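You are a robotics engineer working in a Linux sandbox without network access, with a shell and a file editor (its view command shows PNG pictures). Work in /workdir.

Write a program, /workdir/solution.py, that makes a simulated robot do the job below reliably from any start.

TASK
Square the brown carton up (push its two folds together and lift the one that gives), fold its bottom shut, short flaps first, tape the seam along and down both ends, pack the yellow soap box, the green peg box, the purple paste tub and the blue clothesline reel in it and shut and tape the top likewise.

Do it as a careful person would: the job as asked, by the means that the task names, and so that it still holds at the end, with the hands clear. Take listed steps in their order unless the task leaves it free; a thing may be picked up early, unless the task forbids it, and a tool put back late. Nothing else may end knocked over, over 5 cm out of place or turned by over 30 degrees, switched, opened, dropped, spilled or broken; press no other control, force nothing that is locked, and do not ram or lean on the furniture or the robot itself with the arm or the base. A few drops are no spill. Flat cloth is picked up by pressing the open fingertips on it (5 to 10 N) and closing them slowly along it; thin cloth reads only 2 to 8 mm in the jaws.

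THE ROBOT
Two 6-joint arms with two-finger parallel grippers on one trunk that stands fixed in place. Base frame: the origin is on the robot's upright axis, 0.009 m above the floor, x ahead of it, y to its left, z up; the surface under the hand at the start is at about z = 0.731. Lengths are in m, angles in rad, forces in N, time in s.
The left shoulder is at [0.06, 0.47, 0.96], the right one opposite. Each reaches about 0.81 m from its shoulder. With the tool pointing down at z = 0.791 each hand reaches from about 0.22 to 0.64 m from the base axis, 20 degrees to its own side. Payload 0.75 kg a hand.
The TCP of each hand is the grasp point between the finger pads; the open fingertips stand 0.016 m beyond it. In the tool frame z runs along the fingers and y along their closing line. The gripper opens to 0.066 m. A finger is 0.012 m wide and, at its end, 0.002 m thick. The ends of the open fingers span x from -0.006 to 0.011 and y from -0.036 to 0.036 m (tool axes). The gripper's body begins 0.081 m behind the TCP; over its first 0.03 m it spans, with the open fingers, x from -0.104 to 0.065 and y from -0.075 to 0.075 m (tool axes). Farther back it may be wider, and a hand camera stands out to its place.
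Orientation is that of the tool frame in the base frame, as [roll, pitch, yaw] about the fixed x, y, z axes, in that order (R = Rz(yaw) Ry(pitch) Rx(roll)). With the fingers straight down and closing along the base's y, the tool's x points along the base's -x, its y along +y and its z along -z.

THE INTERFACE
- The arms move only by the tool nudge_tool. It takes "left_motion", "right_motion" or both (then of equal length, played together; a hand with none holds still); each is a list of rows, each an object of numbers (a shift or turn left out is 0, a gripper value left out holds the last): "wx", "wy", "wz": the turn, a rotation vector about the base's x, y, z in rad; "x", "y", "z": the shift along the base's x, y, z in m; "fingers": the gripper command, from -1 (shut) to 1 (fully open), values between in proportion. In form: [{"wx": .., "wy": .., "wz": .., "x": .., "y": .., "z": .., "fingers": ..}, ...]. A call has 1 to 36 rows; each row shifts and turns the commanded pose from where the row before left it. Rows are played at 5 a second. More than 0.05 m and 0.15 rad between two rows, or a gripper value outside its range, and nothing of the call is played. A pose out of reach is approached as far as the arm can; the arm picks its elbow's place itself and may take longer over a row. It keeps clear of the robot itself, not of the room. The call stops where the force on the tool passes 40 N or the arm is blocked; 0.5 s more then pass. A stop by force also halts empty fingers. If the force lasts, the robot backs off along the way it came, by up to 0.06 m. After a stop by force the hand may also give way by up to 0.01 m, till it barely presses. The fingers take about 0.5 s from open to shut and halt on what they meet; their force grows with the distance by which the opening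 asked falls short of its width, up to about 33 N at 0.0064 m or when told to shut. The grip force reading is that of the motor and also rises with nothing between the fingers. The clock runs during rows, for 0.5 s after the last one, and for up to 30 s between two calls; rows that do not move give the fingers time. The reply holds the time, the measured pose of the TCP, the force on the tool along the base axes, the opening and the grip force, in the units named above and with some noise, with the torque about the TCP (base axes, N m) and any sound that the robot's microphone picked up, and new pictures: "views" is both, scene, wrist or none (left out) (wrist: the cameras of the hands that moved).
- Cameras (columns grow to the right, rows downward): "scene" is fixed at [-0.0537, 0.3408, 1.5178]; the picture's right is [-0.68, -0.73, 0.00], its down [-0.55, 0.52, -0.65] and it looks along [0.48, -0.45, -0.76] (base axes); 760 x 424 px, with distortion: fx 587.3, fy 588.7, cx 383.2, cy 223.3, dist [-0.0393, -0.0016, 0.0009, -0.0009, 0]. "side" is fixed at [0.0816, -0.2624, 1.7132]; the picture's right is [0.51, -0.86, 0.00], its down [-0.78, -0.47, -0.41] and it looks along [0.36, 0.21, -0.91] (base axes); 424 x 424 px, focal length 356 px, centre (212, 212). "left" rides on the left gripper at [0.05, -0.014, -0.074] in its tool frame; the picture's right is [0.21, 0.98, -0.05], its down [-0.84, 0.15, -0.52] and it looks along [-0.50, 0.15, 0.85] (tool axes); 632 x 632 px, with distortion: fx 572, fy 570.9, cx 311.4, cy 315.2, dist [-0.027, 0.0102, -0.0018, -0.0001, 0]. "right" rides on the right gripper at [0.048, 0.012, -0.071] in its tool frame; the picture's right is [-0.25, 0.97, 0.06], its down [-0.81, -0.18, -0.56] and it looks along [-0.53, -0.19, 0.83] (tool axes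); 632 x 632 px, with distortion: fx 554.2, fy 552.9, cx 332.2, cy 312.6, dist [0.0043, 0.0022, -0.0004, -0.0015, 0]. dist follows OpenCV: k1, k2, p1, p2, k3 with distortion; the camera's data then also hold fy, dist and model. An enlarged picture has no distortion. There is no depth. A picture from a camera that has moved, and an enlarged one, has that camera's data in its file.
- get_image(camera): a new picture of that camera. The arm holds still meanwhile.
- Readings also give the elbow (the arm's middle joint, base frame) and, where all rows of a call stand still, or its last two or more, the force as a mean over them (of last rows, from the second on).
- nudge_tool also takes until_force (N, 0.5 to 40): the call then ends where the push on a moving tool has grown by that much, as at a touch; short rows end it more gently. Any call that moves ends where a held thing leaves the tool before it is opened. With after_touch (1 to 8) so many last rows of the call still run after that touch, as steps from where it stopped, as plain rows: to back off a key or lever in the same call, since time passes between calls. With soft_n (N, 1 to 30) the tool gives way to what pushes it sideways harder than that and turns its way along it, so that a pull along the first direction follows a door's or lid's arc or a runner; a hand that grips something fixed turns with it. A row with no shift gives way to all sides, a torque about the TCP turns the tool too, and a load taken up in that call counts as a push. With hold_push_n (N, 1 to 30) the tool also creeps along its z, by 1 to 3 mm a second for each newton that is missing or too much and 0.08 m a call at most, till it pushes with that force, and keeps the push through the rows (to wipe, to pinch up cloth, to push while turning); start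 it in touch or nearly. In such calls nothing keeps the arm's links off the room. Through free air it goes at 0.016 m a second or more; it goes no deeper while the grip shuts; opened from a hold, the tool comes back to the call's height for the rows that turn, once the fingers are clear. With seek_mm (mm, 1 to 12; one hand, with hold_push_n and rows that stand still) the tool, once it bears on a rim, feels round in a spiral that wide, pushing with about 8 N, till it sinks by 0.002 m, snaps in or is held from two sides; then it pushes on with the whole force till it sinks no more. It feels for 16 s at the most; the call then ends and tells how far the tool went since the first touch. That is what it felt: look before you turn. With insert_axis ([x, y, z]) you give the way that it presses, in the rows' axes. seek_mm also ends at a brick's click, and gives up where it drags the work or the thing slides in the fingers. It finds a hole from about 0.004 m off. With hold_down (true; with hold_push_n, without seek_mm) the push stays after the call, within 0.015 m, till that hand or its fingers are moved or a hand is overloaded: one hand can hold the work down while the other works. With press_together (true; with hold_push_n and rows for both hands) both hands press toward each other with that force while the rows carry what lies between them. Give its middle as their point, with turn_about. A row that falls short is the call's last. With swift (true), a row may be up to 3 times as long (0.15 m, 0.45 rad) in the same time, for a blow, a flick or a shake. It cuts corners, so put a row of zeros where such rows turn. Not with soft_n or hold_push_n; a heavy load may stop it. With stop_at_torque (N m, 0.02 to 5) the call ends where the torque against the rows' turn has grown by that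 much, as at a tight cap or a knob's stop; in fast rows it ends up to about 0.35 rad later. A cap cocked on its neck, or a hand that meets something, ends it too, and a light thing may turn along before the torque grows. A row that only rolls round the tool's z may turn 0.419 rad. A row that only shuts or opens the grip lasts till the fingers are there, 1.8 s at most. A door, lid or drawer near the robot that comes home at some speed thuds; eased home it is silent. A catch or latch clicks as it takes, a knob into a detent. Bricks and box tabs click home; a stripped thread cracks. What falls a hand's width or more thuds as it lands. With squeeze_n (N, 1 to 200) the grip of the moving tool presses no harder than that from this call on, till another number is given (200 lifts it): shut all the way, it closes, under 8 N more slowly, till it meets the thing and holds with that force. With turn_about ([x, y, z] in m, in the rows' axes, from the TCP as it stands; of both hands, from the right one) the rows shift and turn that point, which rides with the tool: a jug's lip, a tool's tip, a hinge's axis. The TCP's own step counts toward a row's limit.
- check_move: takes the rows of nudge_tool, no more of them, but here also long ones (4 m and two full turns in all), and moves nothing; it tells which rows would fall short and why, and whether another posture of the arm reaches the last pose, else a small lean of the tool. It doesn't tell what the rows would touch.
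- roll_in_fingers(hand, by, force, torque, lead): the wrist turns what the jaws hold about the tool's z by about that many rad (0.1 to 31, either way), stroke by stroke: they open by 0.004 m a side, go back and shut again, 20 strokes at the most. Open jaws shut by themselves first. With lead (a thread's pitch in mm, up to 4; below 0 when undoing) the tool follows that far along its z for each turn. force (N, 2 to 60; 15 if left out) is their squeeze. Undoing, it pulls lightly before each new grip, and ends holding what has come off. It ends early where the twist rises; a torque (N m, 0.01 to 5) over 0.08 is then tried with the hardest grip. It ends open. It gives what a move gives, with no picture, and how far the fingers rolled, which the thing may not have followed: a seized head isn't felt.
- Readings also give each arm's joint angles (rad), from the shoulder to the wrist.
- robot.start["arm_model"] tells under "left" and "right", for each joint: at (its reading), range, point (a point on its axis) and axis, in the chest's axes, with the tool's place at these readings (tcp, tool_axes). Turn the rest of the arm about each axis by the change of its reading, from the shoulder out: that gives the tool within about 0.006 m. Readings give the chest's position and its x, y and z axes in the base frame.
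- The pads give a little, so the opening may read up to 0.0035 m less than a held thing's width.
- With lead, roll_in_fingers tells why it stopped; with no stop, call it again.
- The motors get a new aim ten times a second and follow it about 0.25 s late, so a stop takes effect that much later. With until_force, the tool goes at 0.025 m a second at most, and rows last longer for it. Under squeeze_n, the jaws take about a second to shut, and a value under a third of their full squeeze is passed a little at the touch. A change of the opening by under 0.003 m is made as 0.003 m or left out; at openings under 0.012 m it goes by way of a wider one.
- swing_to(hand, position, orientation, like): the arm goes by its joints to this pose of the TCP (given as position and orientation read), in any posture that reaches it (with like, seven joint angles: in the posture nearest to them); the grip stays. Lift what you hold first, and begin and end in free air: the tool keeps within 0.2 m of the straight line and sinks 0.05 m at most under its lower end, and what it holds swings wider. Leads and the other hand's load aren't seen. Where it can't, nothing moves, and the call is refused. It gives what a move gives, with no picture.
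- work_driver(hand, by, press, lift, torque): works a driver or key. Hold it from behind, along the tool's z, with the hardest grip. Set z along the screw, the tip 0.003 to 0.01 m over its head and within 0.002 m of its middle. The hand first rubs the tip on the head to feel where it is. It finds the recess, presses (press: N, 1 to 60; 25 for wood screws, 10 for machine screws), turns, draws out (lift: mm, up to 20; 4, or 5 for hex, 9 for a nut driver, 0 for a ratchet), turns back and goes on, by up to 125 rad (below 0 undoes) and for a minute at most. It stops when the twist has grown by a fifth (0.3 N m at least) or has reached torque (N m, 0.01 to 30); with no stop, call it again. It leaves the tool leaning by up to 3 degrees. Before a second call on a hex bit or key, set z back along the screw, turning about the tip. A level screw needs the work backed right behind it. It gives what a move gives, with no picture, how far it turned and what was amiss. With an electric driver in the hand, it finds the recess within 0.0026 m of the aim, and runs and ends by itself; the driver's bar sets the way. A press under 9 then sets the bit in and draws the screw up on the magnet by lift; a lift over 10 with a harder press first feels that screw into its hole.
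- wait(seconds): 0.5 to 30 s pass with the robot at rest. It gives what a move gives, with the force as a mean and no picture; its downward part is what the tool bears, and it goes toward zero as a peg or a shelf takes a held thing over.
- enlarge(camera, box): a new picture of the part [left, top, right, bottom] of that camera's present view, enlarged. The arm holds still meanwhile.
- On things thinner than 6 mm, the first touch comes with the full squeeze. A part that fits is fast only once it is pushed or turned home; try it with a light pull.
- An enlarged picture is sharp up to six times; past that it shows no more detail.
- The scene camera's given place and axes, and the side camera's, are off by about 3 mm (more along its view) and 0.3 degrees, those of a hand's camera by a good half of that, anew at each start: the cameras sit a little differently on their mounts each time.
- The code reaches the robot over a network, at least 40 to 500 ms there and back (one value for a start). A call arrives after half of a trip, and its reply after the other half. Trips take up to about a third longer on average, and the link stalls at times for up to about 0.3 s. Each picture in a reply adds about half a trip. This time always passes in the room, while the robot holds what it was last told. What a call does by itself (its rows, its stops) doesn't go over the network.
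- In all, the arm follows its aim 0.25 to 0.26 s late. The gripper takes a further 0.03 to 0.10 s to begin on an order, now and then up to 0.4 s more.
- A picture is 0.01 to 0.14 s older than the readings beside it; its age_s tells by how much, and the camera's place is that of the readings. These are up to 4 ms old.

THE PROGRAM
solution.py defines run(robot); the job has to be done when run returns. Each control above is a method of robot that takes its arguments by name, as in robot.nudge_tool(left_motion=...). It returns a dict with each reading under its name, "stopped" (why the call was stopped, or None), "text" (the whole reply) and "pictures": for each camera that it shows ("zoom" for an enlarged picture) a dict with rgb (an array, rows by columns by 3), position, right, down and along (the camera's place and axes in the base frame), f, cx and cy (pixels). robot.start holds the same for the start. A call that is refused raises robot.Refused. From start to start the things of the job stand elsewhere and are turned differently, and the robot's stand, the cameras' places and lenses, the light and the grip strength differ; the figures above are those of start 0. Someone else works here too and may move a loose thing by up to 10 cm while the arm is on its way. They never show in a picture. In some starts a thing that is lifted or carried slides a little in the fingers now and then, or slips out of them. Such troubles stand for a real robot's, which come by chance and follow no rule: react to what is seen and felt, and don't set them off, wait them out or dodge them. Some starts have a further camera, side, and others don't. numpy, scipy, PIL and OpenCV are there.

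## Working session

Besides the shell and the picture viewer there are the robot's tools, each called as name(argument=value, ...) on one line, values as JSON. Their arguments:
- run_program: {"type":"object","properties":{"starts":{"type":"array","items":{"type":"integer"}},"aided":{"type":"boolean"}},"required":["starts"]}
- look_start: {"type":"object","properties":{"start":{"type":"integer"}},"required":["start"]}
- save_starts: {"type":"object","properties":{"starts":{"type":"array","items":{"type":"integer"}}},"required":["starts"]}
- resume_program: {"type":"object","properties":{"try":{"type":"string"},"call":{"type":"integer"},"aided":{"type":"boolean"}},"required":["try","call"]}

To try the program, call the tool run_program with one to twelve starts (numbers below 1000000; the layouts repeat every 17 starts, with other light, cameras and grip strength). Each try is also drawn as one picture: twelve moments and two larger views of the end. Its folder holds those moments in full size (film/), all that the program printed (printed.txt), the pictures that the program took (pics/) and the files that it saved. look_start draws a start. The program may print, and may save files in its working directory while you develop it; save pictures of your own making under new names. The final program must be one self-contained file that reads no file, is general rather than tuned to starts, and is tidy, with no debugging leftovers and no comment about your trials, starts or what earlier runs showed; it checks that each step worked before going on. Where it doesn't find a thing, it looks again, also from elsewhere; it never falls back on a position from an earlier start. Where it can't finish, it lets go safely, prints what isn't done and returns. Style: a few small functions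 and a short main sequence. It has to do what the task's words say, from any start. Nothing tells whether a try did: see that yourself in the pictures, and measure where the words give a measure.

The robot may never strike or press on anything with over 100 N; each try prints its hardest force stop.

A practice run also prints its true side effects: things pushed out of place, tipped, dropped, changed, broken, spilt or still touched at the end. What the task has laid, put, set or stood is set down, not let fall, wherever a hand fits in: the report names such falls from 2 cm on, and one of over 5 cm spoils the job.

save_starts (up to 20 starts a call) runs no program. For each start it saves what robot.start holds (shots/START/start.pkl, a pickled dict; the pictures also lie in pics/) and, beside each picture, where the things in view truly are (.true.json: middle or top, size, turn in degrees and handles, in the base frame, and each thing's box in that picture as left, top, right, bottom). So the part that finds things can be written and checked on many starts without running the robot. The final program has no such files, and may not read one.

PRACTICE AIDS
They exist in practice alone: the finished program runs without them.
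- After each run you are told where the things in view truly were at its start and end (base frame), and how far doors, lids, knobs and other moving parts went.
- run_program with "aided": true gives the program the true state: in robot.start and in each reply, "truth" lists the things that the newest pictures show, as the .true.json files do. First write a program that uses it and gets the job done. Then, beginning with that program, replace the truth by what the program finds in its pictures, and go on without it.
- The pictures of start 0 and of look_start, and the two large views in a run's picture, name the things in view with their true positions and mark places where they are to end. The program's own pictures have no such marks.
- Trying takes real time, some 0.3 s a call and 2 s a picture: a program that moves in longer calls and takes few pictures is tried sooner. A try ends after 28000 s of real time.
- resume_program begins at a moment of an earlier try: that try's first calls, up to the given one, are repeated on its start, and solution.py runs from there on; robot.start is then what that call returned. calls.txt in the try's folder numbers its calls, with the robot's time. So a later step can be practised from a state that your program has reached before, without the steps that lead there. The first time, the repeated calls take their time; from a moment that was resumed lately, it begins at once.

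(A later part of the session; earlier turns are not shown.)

```bash
cd /workdir && wc -l dev/core.py dev/vision.py dev/job1.py dev/job2.py dev/job3.py && cat dev/job2.py
```

```text
   461 dev/core.py
   559 dev/vision.py
   164 dev/job1.py
   555 dev/job2.py
   222 dev/job3.py
  1961 total
from job1 import *

# ---------------------------------------------------------------- folding the flaps

FAR, LEFT, NEAR, RIGHT = range(4)
ON_FLAPS, ON_BOTTOM = .187, .105


def flap(K, which, angle):
    """A flap's frame: x points outward, y along the hinge and z along the flap."""
    return K @ pose(R=rot(Z, 90 * which)) @ pose((.12, 0, -.004) if which % 2 else (.085, 0, 0), rot(Y, -angle))


def see_carton(bench, *flaps):
    """Looks at the standing carton, whose flaps should be at the given angles; gives its pose."""
    carton = bench.things['carton']
    carton.form[1:1 + len(flaps)] = flaps
    bench.look(carton, (3, 8, 8, 8, 8))
    return carton.T


def push_strokes(K, side):
    """The edge of the lower pad pushes a short flap down."""
    def stroke(turn, roll, lever):
        poses = []
        for angle, off in [(0, .035)] + [(a, .003) for a in (0, 0, 8, 16, 24, 32, 40, 50, 60, 70, 80, 90, 96, 75, 50)] + [(40, .03)]:
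            R = K[:3, :3] @ aim(turn - 90 * side, min(35, 28 + .7 * angle), roll)
            poses.append(tip_at(place(flap(K, 2 - side, angle), (off, -.038 * side, lever)) + .02 * R[:, 1] * np.sign(R[2, 1]), R))
        return poses
    return [(abs(turn) / 20 + 200 * (.064 - lever), stroke(turn, roll, lever))
            for turn, roll, lever in product((0, -15, 15), (90, -90), (.064, .056))]


def crease_strokes(K):
    """The jaws straddle the right wall and squeeze its flap against it."""
    way = ((0, 100), (8, 50), (13, 30), (19, 12), (19, -2), (20, -14), (20, -23), (19, -30), (16, -33), (13, -36), (13, -38),
           (13, -38), (22, -25), (22, 100))
    return [(abs(tilt - 5) / 5, [K @ tip_at(vec(24, y - 122, z - 4) / 1000, rot(Y, -25) @ rot(X, -tilt) @ aim(90, 90, 90)) for y, z in way])
            for tilt in (5, 15, -5)]


def turn_strokes(K, side):
    """The fingers pinch the end of a long flap and turn it down."""
    def stroke(down, roll):
        T = tip_at((0, .097, .072 - down * 2e-4), aim(-90, down, roll))
        poses = [flap(K, 1 - side, angle) @ T for angle in (0, 10, 20, 30, 40, 50, 60, 70, 78, 80, 59 - 9 * side)]
        return [poses[0] @ pose(-.05 * Z)] + poses + [poses[-1] @ pose(-.05 * Z)]
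    return [(abs(down - 10) / 10, stroke(down, roll)) for down, roll in product((-10, 0, 10, 20), (0, 180))]


def seam_strokes(K):
    """The open left fingers come down astride the seam."""
    return [(abs(turn) / 10 + abs(down - 40) / 10,
             [K @ tip_at((0, .07, z), aim(turn - 90, down)) for z in (.1, .07, .06, .045, .03, .015, .006)])
            for turn, down in product((0, -15, 15, -30), (25, 33, 40, 50))]


def crease(bench, K):
    """Folds the right short flap over so far and so long that it stays down."""
    stroke = bench.go('right', crease_strokes(K), .066)
    bench.move(dict(right=stroke[1:2]))
    for part, opening in ((stroke[2:6], .044), (stroke[6:9], .026)):
        bench.follow(dict(right=part))
        bench.grip(dict(right=opening))
    bench.follow(dict(right=stroke[9:-2]))
    bench.note('deep')  # dev
    bench.rest(60)
    bench.grip(dict(right=.066))
    bench.move(dict(right=stroke[-2:-1]), push=dict(right=NONE))
    bench.move(dict(right=stroke[-1:]))


def turn_down(bench, K, hand):
    """Turns a long flap nearly shut and keeps hold of it; gives the rest of the stroke."""
    stroke = bench.go(hand, turn_strokes(K, bench.arms[hand].side), .04)
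    bench.follow({hand: stroke[1:2] * 2}, 3)
    bench.grip({hand: 0})
    bench.press({hand: bench.arms[hand].push - 2 * Z})
    bench.follow({hand: stroke[2:-2]}, 4)
    return stroke[-2:]


def hold_seam(bench, stroke):
    """The left hand presses the long flaps down and stays there."""
    bench.follow(dict(left=stroke), 10)
    bench.press(dict(left=-10 * Z))
    print('   seam lag', np.round(bench.lag('left') * 1e3))  # dev
    see_carton(bench, 90, 90, 90)
    bench.arms['left'].holds_seam = True


def fold_shut(bench):
    """Folds the upper flaps shut, the short ones first, and leaves the left hand holding the seam down."""
    K = see_carton(bench)
    strokes = {hand: bench.go(hand, push_strokes(K, arm.side), .04) for hand, arm in bench.arms.items()}
    bench.move({hand: strokes[hand][1:2] for hand in HANDS}, .05)
    bench.follow({hand: strokes[hand][2:-3] for hand in HANDS})
    bench.note('short')  # dev
    bench.rest(20)
    bench.move(dict(right=strokes['right'][-3:-1]), .05, push=dict(right=NONE))
    bench.move(dict(right=strokes['right'][-1:]), .05)
    bench.leave('right', K, (0, -.03, .04))
    crease(bench, see_carton(bench, 0, 95, 0, 55))
    near = turn_down(bench, see_carton(bench, 0, 95, 0, 95), 'right')
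    bench.leave('left', K, (0, 0, .02), (0, .13, .03))
    far = turn_down(bench, see_carton(bench, 0, 90, 80), 'left')
    bench.rest(60)
    bench.move(dict(left=far[:1], right=near[:1]), .06, push=dict(left=NONE))
    bench.grip(dict(left=.03))
    bench.move(dict(left=far[1:]))
    hold = bench.go('left', seam_strokes(see_carton(bench, 48, 90, 68)), .066)
    bench.follow(dict(left=hold[1:5]))
    bench.press(dict(right=NONE))
    bench.grip(dict(right=.016))
    bench.move(dict(right=near[1:]), .06)
    hold_seam(bench, hold[5:])


# ---------------------------------------------------------------- taping

def gun_grip(slant=30):
    """The tool's pose on the gun. The more the fingers slant along the handle, the firmer they hold it."""
    return pose(.043 * X, rot(Y, -slant) @ aim(0, 90, 180)) @ pose(.006 * Z)


def gun_strokes(G, held, spare=0):
    """The fingers come down on the handle and tip the gun up on its nose, first letting it swivel to the slant of `held`."""
    corners, pivot = np.vstack(gun_shape()['red orange yellow']) - .005 * Z, pose(.043 * X)
    inward = unit(vec(*Arm('right').shoulder[:2], G[2, 3]) - G[:3, 3])

    def stroke(slant, turn, shift, way, tip):
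        swivel = rot(Y, np.degrees(np.arcsin(held[0, 2])) - slant)
        tips = [*blend(pose(), pose(R=swivel), (0, .5)), *blend(pose(R=swivel), pose(R=rot(rot(Z, way) @ Y, tip)), (0, .3, .6, 1))]
        poses = [pose(shift * (1 - T[2, 2])) @ G @ pivot @ pose(R=rot(Z, turn)) @ T @ inv(pivot) for T in tips]
        poses = [pose((G[2, 3] - .029 + spare * (.3 - T[2, 0]) - place(T, corners)[:, 2].min()) * Z) @ T @ grip
                 for T, grip in zip(poses, blend(gun_grip(slant), held, (0, .5, 1, 1, 1, 1)))]
        return [pose(.08 * Z) @ poses[0]] + poses + [pose(.04 * Z) @ poses[-1]]
    return [(abs(slant - 20) / 40 + abs(turn) / 10 + 4 * norm(shift - .15 * G[:3, 0]) + abs(way) / 100 + (72 - tip) / 10,
             stroke(slant, turn, shift, way, tip))
            for slant, turn, shift, way, tip in product((0, 15, 28), (0, 8, -8, 16, -16), (.15 * G[:3, 0], NONE, .3 * inward, -.25 * inward),
                                                        (0, 40, -40), (72, 55))]


def gun_poses(K, held, places):
    """Tool poses from the roller's place on the carton and the gun's elevation and swing."""
    def tool(y, z, elevation, swing=0):
        R = rot(Z, swing) @ rot(X, elevation) @ np.transpose([-Y, Z, -X])
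        return K @ pose((0, y, z), R) @ pose(-ROLLER) @ held
    return [tool(*numbers) for numbers in places]


def right_end_strokes(K, held):
    way = [(-.16, .03), (-.16, -.041)] + [(-.13, z) for z in (-.041, -.024, -.006)] + [(-.148, 0), (-.14, .034)]
    return [(abs(e - 97) / 15, gun_poses(K, held, [(y, z, e) for y, z in way])) for e in (97, 110, 122)]


def top_strokes(K, held):
    way = [(-.1, .034), (-.1, .018)] + [(y, .0145) for y in np.linspace(-.075, .112, 9)]
    return [(abs(e - 102) / 15 + (100 - last) / 30, gun_poses(K, held, [(y, z, np.interp(y, (0, .112), (e, last))) for y, z in way]))
            for e, last in product((102, 112, 90), (100, 85, 68))]


def left_end_strokes(K, held):
    def stroke(e, swing):
        way = ((.12, .028, 68), (.138, .024, 48), (.15, -.002, e), (.13, -.006, e), (.13, -.023, e), (.13, -.04, e),
               (.139, -.046, 56), (.165, -.045, 56), (.15, .06, 75))
        return gun_poses(K, held, [(*numbers, swing) for numbers in way])
    return [(max((e - 27) / 3, (e - 17) / 15) + swing / 1.5, stroke(e, swing)) for e, swing in product((17, 23, 29, 33, 37), (0, 3, 6))]


def steady_strokes(K):
    """One left finger presses on the far flap, as near to the carton's middle as the gun's way allows."""
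    def stroke(spot, R):
        return [K @ tip_at((*spot, z) - .033 * R[:, 1], R) for z in (.03, .004)]
    return [(25 * spot[1] + abs(down - 25) / 20, stroke(spot, aim(turn - 90, down, roll))) for spot, turn, down, roll in product(
        ((.055, .02), (.065, .04), (.068, .065), (.068, .095)), (-8, -19, -30), (16, 25, 35), (-120, -105, -135))]


def hoist_strokes(G, sign):
    """The fingers raise the end of the handle till the gun hangs from them; `sign` is that of their y in the gun's axes."""
    def stroke(first, last, shift):
        turned = level(G @ pose(R=rot(Z, 90 - 90 * sign)), 0)[:3, :3] @ aim(0, 90)
        way = [(0, .08, first), (0, 0, first)] + [(a, 0, first + (last - first) * a / 78) for a in (15, 35, 55, 68, 78)]
        return [pose(place(G, -.025 * X) + shift * (1 - cos) + (.272 * sin + .029 * (cos - 1) + up) * Z, rot(across, pitch) @ turned)
                @ pose(-.007 * Z) for a, up, pitch in way + [(78, .03, last), (78, .03, last + 30)] for cos, _, sin in rot(Y, a)[:1]]

    across, inward = np.cross(Z, G[:3, 0]), unit(vec(*Arm('right').shoulder[:2], G[2, 3]) - G[:3, 3])
    return [(abs(first) / 40 + abs(last + 15) / 60 + 3 * norm(shift - .27 * G[:3, 0]), stroke(first, last, shift))
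            for first, last, shift in product((0, 25, -25), (-15, 15, -45, 40, -70), (.27 * G[:3, 0], .1 * G[:3, 0] + .1 * inward))]


def hold_gun(bench):
    """Sees how the gun lies in the fingers; it may have swivelled round their pads or slid along them."""
    guesses = [gun_grip() @ pose((.01 - slid) * Z, rot(Y, swivel)) @ pose(-.01 * Z) for swivel, slid in product((0, -15, 15, 32), (0, .015))]
    return bench.check_grip(bench.things['gun'], ROLLER, guesses)


def find_gun(bench):
    """Looks for the gun anywhere on the table, lying on either face or standing on either edge."""
    def fitted(R):
        gun.T = pose((*spot, bench.table + max(.029, -(corners @ R[2]).min())), R)
        return bench.discover(gun, views, radius, range(0, 360, 12)), gun.T

    gun, corners = bench.things['gun'], np.vstack(gun_shape()['red orange yellow'])
    spots = [(gun.T[:2, 3], .3), ((.42, -.75), .3), ((.38, -.5), .3), ((.35, -.1), .3)]
    while spots:
        spot, radius = spots.pop(0)
        gun.T = gun.T if radius < .3 else pose((spot[0] - .1, spot[1], bench.table))
        with suppress(Failed):
            bench.watch('right', gun, down=60, distance=.35 + radius / 2)
        views = bench.views(gun, False)
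        sure, gun.T = max(map(fitted, (np.eye(3), rot(X, 180), rot(Y, -21) @ rot(X, -90), rot(Y, -7) @ rot(X, 90))), key=lambda seen: seen[0])
        bench.show(gun, f'found {sure:.2f} up{gun.T[2, 1:3].round()}')  # dev
        if sure > .65 and radius < .3:
            return
        if sure > .4 and radius == .3:
            spots.insert(0, (gun.T[:2, 3], .15))
    raise Failed('the gun is not to be seen')


def hoist_gun(bench):
    """Lets the gun dangle from the end of its handle and lays it down right side up where it is easy to take."""
    def laying(G):
        return [(cost, poses[:0:-1]) for cost, poses in hoist_strokes(G, sign)[::2]]

    def costs(G):
        yield bench.crowding(gun, .03)
        yield bench.rate('right', laying(G), .05, ('gun',))
        yield bench.rate('right', gun_strokes(G, gun_grip()), .05, ('gun',), 0)

    gun = bench.things['gun']
    sign = min((1, -1), key=lambda s: bench.rate('right', hoist_strokes(gun.T, s), .05, ('gun',), .003))
    G = bench.best_place(gun, [(5 * np.hypot(x, y) + abs(turn) / 60, pose((x, y, 0)) @ gun.home @ pose(R=rot(Z, turn)))
                               for x, y, turn in product((0, -.06, .06), (0, -.06, .06), (0, -30, 30))], costs)
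    stroke = bench.approach('right', gun, lambda: hoist_strokes(gun.T, sign), .05)
    if not grip_handle(bench, stroke[1]):
        raise Failed('the gun cannot be gripped')
    bench.carry('right', gun, .3)
    bench.move(dict(right=stroke[2:]), .08, push=dict(right=NONE))
    across = sign * bench.tool('right')[:3, 1]
    gun.T = pose(place(bench.tool('right'), .007 * Z) - .025 * Z, np.transpose([-Z, across, np.cross(across, Z)]))
    bench.carry('right', gun, .4)
    bench.check_grip(gun)
    lay_gun(bench, bench.go('right', laying(G), but=('table',), enough=-1), G)


def right_gun(bench):
    """Finds a gun that may have fallen, and tips, slides or turns it over till it can be taken."""
    gun = bench.things['gun']
    for _ in range(5):
        find_gun(bench)
        face, roll = gun.T[:3, 2], place(gun.T, ROLL)
        print('   costs', bench.rate('right', gun_strokes(gun.T, gun_grip()), .05, ('gun',), 0), bench.rate('right', hoist_strokes(gun.T, 1) + hoist_strokes(gun.T, -1), .05, ('gun',), .003))  # dev
        if face[2] > .5 and bench.rate('right', gun_strokes(gun.T, gun_grip()), .05, ('gun',), 0) < 5:
            return
        if abs(face[2]) > .5 and bench.rate('right', hoist_strokes(gun.T, 1) + hoist_strokes(gun.T, -1), .05, ('gun',), .003) < 5:
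            hoist_gun(bench)
            continue
        top, way = vec(*roll[:2], gun.corners()[:, 2].max() + .002), shorten((place(gun.home, ROLL) - roll) * (1, 1, 0), .1)
        with suppress(Failed):
            bench.drag('right', gun, place(inv(gun.T), top), top + (way if abs(face[2]) > .5 else .07 * face * np.sign(face @ way)), 9)
    raise Failed('the gun lies where it cannot be taken')


def grip_handle(bench, T):
    """Lowers the right hand to T and shuts it loosely; if the handle is not there, it draws back and gives False."""
    bench.follow(dict(right=[pose(.035 * Z) @ T]), 3)
    if bench.follow(dict(right=[pose(.005 * Z) @ T, T]), 3, .04) and norm(bench.lag('right')) < .01:
        bench.grip(dict(right=0), squeeze_n=12)
        if .018 < bench.width('right') < .034:
            return True
    bench.grip(dict(right=.05), squeeze_n=200)
    bench.leave('right', pose(), .08 * Z)
    return False


def take_gun(bench):
    gun = bench.things['gun']
    if gun.astray:
        right_gun(bench)
    for _ in range(3):
        stroke = bench.approach('right', gun, lambda: gun_strokes(gun.T, gun_grip()), .05)
        if grip_handle(bench, stroke[1]):
            break
    else:
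        raise Failed('the gun cannot be gripped')
    gun.home, gun.astray = gun.T if gun.home is None else gun.home, True
    bench.carry('right', gun, .25)
    bench.move(dict(right=stroke[2:4]), .06, push=dict(right=NONE))
    bench.grip(dict(right=0), squeeze_n=200)
    gun.T = bench.measured('right') @ inv(gun_grip())
    bench.carry('right', gun, .4, (.12, .015, 0))
    bench.move(dict(right=stroke[4:]), .08)
    hold_gun(bench)


def lay_gun(bench, stroke, G):
    """Lowers the gun along the stroke till it rests at G, and lets go."""
    gun = bench.things['gun']
    bench.move(dict(right=stroke[1:]), .05)
    bench.follow(dict(right=[pose(-.004 * Z) @ stroke[-1]]), 2, .03, -5 * Z)
    bench.release(gun, .05, G[2, 3])
    bench.leave('right', G, .09 * Z)
    gun.T = G
    if bench.look(gun) > .03:
        raise Failed('the gun does not lie in its place')
    gun.astray = False


def put_gun(bench, G):
    for _ in range(2):
        stroke = bench.go('right', [(cost, poses[:0:-1]) for cost, poses in gun_strokes(G, hold_gun(bench), .014)], but=(), enough=-.003)
    lay_gun(bench, stroke, G)


def roll(bench, held, normal, force, most, poses):
    """Leads the roller through the poses on a face; gives at how many of them tape was heard to unroll.

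    Where none is heard, it goes deeper till it presses with `most`. The gun may twist in the jaws, which prises them open.
    """
    sunk, aside, laid = 0, NONE, 0
    for T in poses:
        bench.heard, R = '', T[:3, :3] @ held[:3, :3].T
        for _ in range(8):
            bench.follow(dict(right=[pose(sunk * normal - aside) @ T]), 3, .04, force * normal)
            twisted = max(bench.width('right') - .0218, 0) / .00025
            slack = min(twisted, 12) * R @ (np.sign(.3 - normal @ R[:, 1]) * vec(.0006, .0032, 0) + .001 * Z)
            give, short = normal @ bench.arms['right'].give() @ normal, bench.lag('right') @ normal
            aside, felt = slack - slack @ normal * normal, force + short / give
            print(f'{felt:.0f}N{(sunk - short + slack @ normal) * 1e3:.0f}t{twisted:.0f}', end=' ')  # dev
            if 'rip' in bench.heard or felt > most or twisted > 13 or sunk - short + slack @ normal > .016:
                sunk -= max((felt - most + 1) * give, (twisted - 12) * .003, 0)
                break
            sunk += np.clip(1.5 * give - short, .002, .011)
        laid += 'rip' in bench.heard
        bench.rolled(T is poses[-1])  # dev
    return laid


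def ready_gun(bench, K):
    """Takes the gun to the carton's right end. If its weight has swivelled it, a looser grip lets it swing back."""
    held = gun_grip(34)
    start = bench.go('right', [(a + b, end + top) for (a, end), (b, top) in product(right_end_strokes(K, held), top_strokes(K, held))])[0]
    held = hold_gun(bench)
    if place(held, .01 * Z)[2] > -.003:
        raise Failed('the gun has slid in the fingers')
    if held[0, 2] > gun_grip(41)[0, 2]:
        bench.move(dict(right=gun_poses(K, gun_grip(10), [(-.19, .04, 100)])))
        for squeeze in (12, 200):
            bench.grip(dict(right=0), squeeze_n=squeeze)
        bench.move(dict(right=[start]))
        held = hold_gun(bench)
    return held


def run_tape(bench):
    """Runs the gun up the right end, along the seam and down the left end, while the left hand steadies the carton."""
    held = ready_gun(bench, bench.things['carton'].T)
    K = see_carton(bench)
    end = bench.onward('right', right_end_strokes(K, held))
    bench.move(dict(right=end[:2]))
    roll(bench, held, K[:3, 1], 4.5, 6.5, end[2:5])
    bench.move(dict(right=end[5:6]), .05, push=dict(right=NONE))
    bench.move(dict(right=end[6:]), .05)
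    K, held = see_carton(bench), hold_gun(bench)
    top = bench.onward('right', top_strokes(K, held))
    bench.follow(dict(right=top[:1] * 2), 3)
    if roll(bench, held, -Z, 6.5, 11, top[1:5]) < 2:
        raise Failed('the tape does not stick')
    bench.leave('left', K, (0, 0, .04), (.12, .15, .1))
    roll(bench, held, -Z, 7, 11, top[5:])
    bench.leave('right', K, .015 * Z)
    K, held = see_carton(bench), hold_gun(bench)
    end = bench.onward('right', left_end_strokes(K, held))
    steady = bench.go('left', steady_strokes(K), .066, enough=.025, other=bench.swept('right', end[:-1]))
    bench.follow(dict(left=steady[1:]), 3)
    bench.press(dict(left=bench.arms['left'].push - 14 * Z))
    bench.move(dict(right=end[:2]), .06)
    bench.follow(dict(right=end[2:3]), 2, .05)
    roll(bench, held, -K[:3, 1], 4.5, 7, end[3:6])
    bench.move(dict(right=end[6:7]), .05, push=dict(right=NONE))
    bench.move(dict(right=end[7:8]), .05)
    bench.leave('left', K, (0, 0, .04), (.12, .15, .1))
    bench.move(dict(right=end[8:]), .08)


def tape_tints(K, view):
    """How much more orange than the card at either side each spot is, along the seam and down both ends."""
    spots = [(vec(0, y, .002), Z) for y in np.linspace(-.108, .108, 19)]
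    spots += [(vec(0, .122 * side, z), side * Y) for side, z in product((-1, 1), (-.016, -.028, -.04))]
    uv = view.project(place(K, [[spot + x * X for x in (-.05, -.012, .012, .05)] for spot, _ in spots]))
    orange, eye = sample(ndimage.uniform_filter(view.chroma @ (.5, -.85), 5), uv), place(inv(K), view.T[:3, 3])
    seen = (orange > .2).all(1) & [unit(eye - spot) @ normal > .2 for spot, normal in spots]
    return orange @ (-.5, .5, .5, -.5) * seen


def check_tape(bench):
    """Looks at both ends, from more places if need be, till each spot of the tape has been seen."""
    carton, tints = bench.things['carton'], []
    for more, down in ((0, 40), (-30, 25), (30, 52)):
        for hand, turn in (('right', 40), ('left', 0)):
            end = Thing('end', partial(box_shape, 'orange'), carton.T @ pose((0, .13 * bench.arms[hand].side, -.05)), (.1, .002, .05))
            bench.watch(hand, end, turn + more, down=down, distance=.35)
        K = see_carton(bench, 90, 90, 90)
        tints += [tape_tints(K, view) for view in bench.views(carton)]
        print('   tint', *np.int32(np.max(tints, 0) * 100))  # dev
        if np.max(tints, 0).min() > .14:
            return
    raise Failed('the tape has a gap')


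def tape(bench, rest):
    """Tapes the upper seam; afterwards the gun is laid at `rest`."""
    if not bench.arms['left'].holds_seam:
        hold_seam(bench, bench.go('left', seam_strokes(see_carton(bench)), .066)[1:])
    take_gun(bench)
    run_tape(bench)
    put_gun(bench, rest)
    check_tape(bench)


# ---------------------------------------------------------------- standing the carton up and turning it over

def raise_strokes(K, site):
    """The right hand pinches the upper bottom flap of the lying carton and carries the carton upright to the site."""
    middles = blend(K @ pose(-.0505 * Z, rot(Y, 90)), site @ pose(-.0505 * Z), (.1, .3, .6, .9, 1, 1))
    way = [pose((*M[:2, 3], site[2, 3] - ON_FLAPS + up + rot(Y, angle)[0] @ (.089, 0, .1365)), M[:3, :3] @ rot(Y, angle - 90 + sag))
           @ pose(.0505 * Z) for M, angle, up, sag in zip(middles, (20, 45, 70, 90, 90, 90), (.01, .02, .03, .03, .025, 0), (0, 2, 3, 0, 0, 0))]

    def stroke(y, slant, roll):
        T = tip_at((.002, y, .05 + slant * 2e-4), aim(-90, 90 + slant, roll))
        poses = [pose(-.012 * Z) @ flap(K, FAR, -20) @ T] + [flap(W, FAR, 0) @ T for W in way]
        return [poses[0] @ pose(-.06 * Z)] + poses + [poses[-1] @ pose(-.05 * Z)]
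    return [(abs(y) * 20, stroke(y, slant, roll))
            for (y, slant), roll in product(((.04, -25), (0, 0), (0, 25), (-.04, 45), (-.065, 60), (-.085, 80)), (0, 180))]


def flip_strokes(K, site, side):
    """The hands clamp the carton by its ends; the right one rolls it over, and the left one is its pivot."""
    start, end = K @ pose(-.064 * Z), site @ pose(-.039 * Z)
    way = blend(start, end, np.linspace(0, 1, 7))
    way[:, 2, 3] = K[2, 3]

    def grip(out, tilt, roll):
        return tip_at((0, side * (.122 + out), 0), aim(-90 * side, tilt, roll))

    def stroke(roll):
        return ([pose(.08 * Z) @ start @ grip(.03, 14, roll), start @ grip(.03, 14, roll), start @ grip(0, 14, roll)]
                + [T @ grip(0, 0 if roll else 7, roll * (1 - i / 6)) for i, T in enumerate(way)]
                + [pose(up * Z) @ end @ grip(out, 14, 0) for up, out in ((.02, 0), (0, 0), (0, .025), (.1, .03))])
    return [(0, stroke(roll)) for roll in ((0,) if side > 0 else (180, -180))]


def sites(bench, height):
    """Poses for the carton, the cheaper the better both arms reach round it."""
    return [(10 * np.hypot(x - .39, y + .21) + abs(yaw - 60 - 180 * y) / 10, pose((x, y, bench.table + height), rot(Z, yaw)))
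            for x, y, yaw in product(np.arange(.33, .48, .02), np.arange(-.29, -.08, .02), range(0, 40, 5))]


def working_costs(bench, K):
    """The costs of shutting and taping the carton where it stands at K."""
    for strokes in (left_end_strokes, right_end_strokes, top_strokes):
        yield bench.rate('right', strokes(K, gun_grip(38)), .026, ('carton', 'gun'))
    yield bench.rate('right', crease_strokes(K), .066)
    for hand, strokes in product(HANDS, (push_strokes, turn_strokes)):
        yield bench.rate(hand, strokes(K, bench.arms[hand].side), .04, ('carton', *GOODS))


def stand_up(bench):
    """Stands the carton bottom up and square where the arms can work on it."""
    def costs(K):
        yield bench.crowding(carton, .02, .03)
        yield from working_costs(bench, K)
        yield bench.rate('right', raise_strokes(start, K), .05)
        yield bench.rate('right', grasps, .05, ('gun',), 0)
        for hand, arm in bench.arms.items():
            yield bench.rate(hand, [(0, poses[:10]) for _, poses in flip_strokes(K, K, arm.side)], .025, ('carton', 'gun'))

    carton = bench.things['carton']
    start, grasps = carton.T, gun_strokes(bench.things['gun'].T, gun_grip())
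    site = bench.best_place(carton, sites(bench, ON_FLAPS), costs)
    stroke = bench.approach('right', carton, lambda: raise_strokes(carton.T, site), .05)
    bench.move(dict(right=stroke[1:2]), .06)
    bench.grip(dict(right=0))
    bench.move(dict(right=stroke[2:-2]), .07)
    carton.T = pose(.02 * Z) @ site
    bench.watch('left', carton, down=60)
    bench.look(carton, (3, 4), (.02, .02, .01, .05, .05, .1))
    grip = inv(level(carton.T, site[2, 3])) @ stroke[-2]
    tipped = site @ pose((-.087, 0, -ON_FLAPS - .002), rot(Y, -4)) @ pose((.087, 0, ON_FLAPS))
    bench.move(dict(right=[pose(.015 * Z) @ tipped @ grip, tipped @ grip]), .04)
    carton.T = tipped
    for _ in range(4):
        bench.look(carton, (3, 4), (.02, .02, .005, .02, .03, .1))
        if abs(carton.form[0]) < 1:
            break
        grip = pose(-np.clip(carton.form[0], -6, 6) * .003 * Y) @ grip
        bench.move(dict(right=[tipped @ grip]), .03)
    bench.move(dict(right=[site @ grip]), .03)
    bench.grip(dict(right=.05))
    bench.leave('right', bench.tool('right'), (0, 0, -.05))
    carton.T = site
    see_carton(bench, 0)


def tape_bottom(bench):
    """Tapes the bottom and lays the gun where it is out of the way of the hand that turns the carton over."""
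    def costs(G):
        yield bench.crowding(gun, .03)
        yield min(bench.rate('right', flip_strokes(K, pose((ON_BOTTOM - ON_FLAPS) * Z) @ K, -1), .05, enough=.025), 30)
        yield bench.rate('right', gun_strokes(G, gun_grip()), .05, ('gun',), 0)

    gun, K = bench.things['gun'], bench.things['carton'].T
    home = gun.T if gun.home is None else gun.home
    shifts = [vec(x, y, 0) for x, y in product(np.arange(-.15, .16, .05), np.arange(-.2, .01, .05))]
    tape(bench, bench.best_place(gun, [(5 * norm(shift), pose(shift) @ home) for shift in shifts], costs))


def tape_top(bench):
    tape(bench, bench.things['gun'].home)


def turn_over(bench):
    def costs(site):
        yield bench.crowding(carton, .015, .03)
        for hand, arm in bench.arms.items():
            yield bench.rate(hand, flip_strokes(K, site, arm.side), .025)
        yield from working_costs(bench, site)

    def both(first, last):
        return {hand: strokes[hand][first:last] for hand in HANDS}

    def clamp(T, down=0):
        return {hand: -10 * arm.side * T[:3, 1] - down * Z for hand, arm in bench.arms.items()}

    carton, K = bench.things['carton'], see_carton(bench)
    shut, upright = carton.form, vec(-carton.form[0], 0, 0, 0, 0, 90)
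    try:
        carton.form = upright
        site = bench.best_place(carton, sites(bench, ON_BOTTOM), costs)
    finally:
        carton.form = shut
    strokes = {hand: bench.go(hand, flip_strokes(K, site, arm.side), .05 * (hand == 'right')) for hand, arm in bench.arms.items()}
    bench.move(both(1, 2))
    bench.follow({hand: blend(*strokes[hand][1:3], (.8, 1)) for hand in HANDS}, 2)
    bench.press(clamp(K))
    bench.move(both(3, 4), .06)
    bench.move(both(4, 10), .08, push=clamp(site))
    bench.note('180')  # dev
    bench.move(both(10, 11), .08)
    bench.move(both(11, 12), .03, push=clamp(site, 2))
    bench.press(dict(left=NONE, right=NONE))
    bench.move(both(12, 14), .08)
    carton.T, carton.form = site, upright
    see_carton(bench)
```

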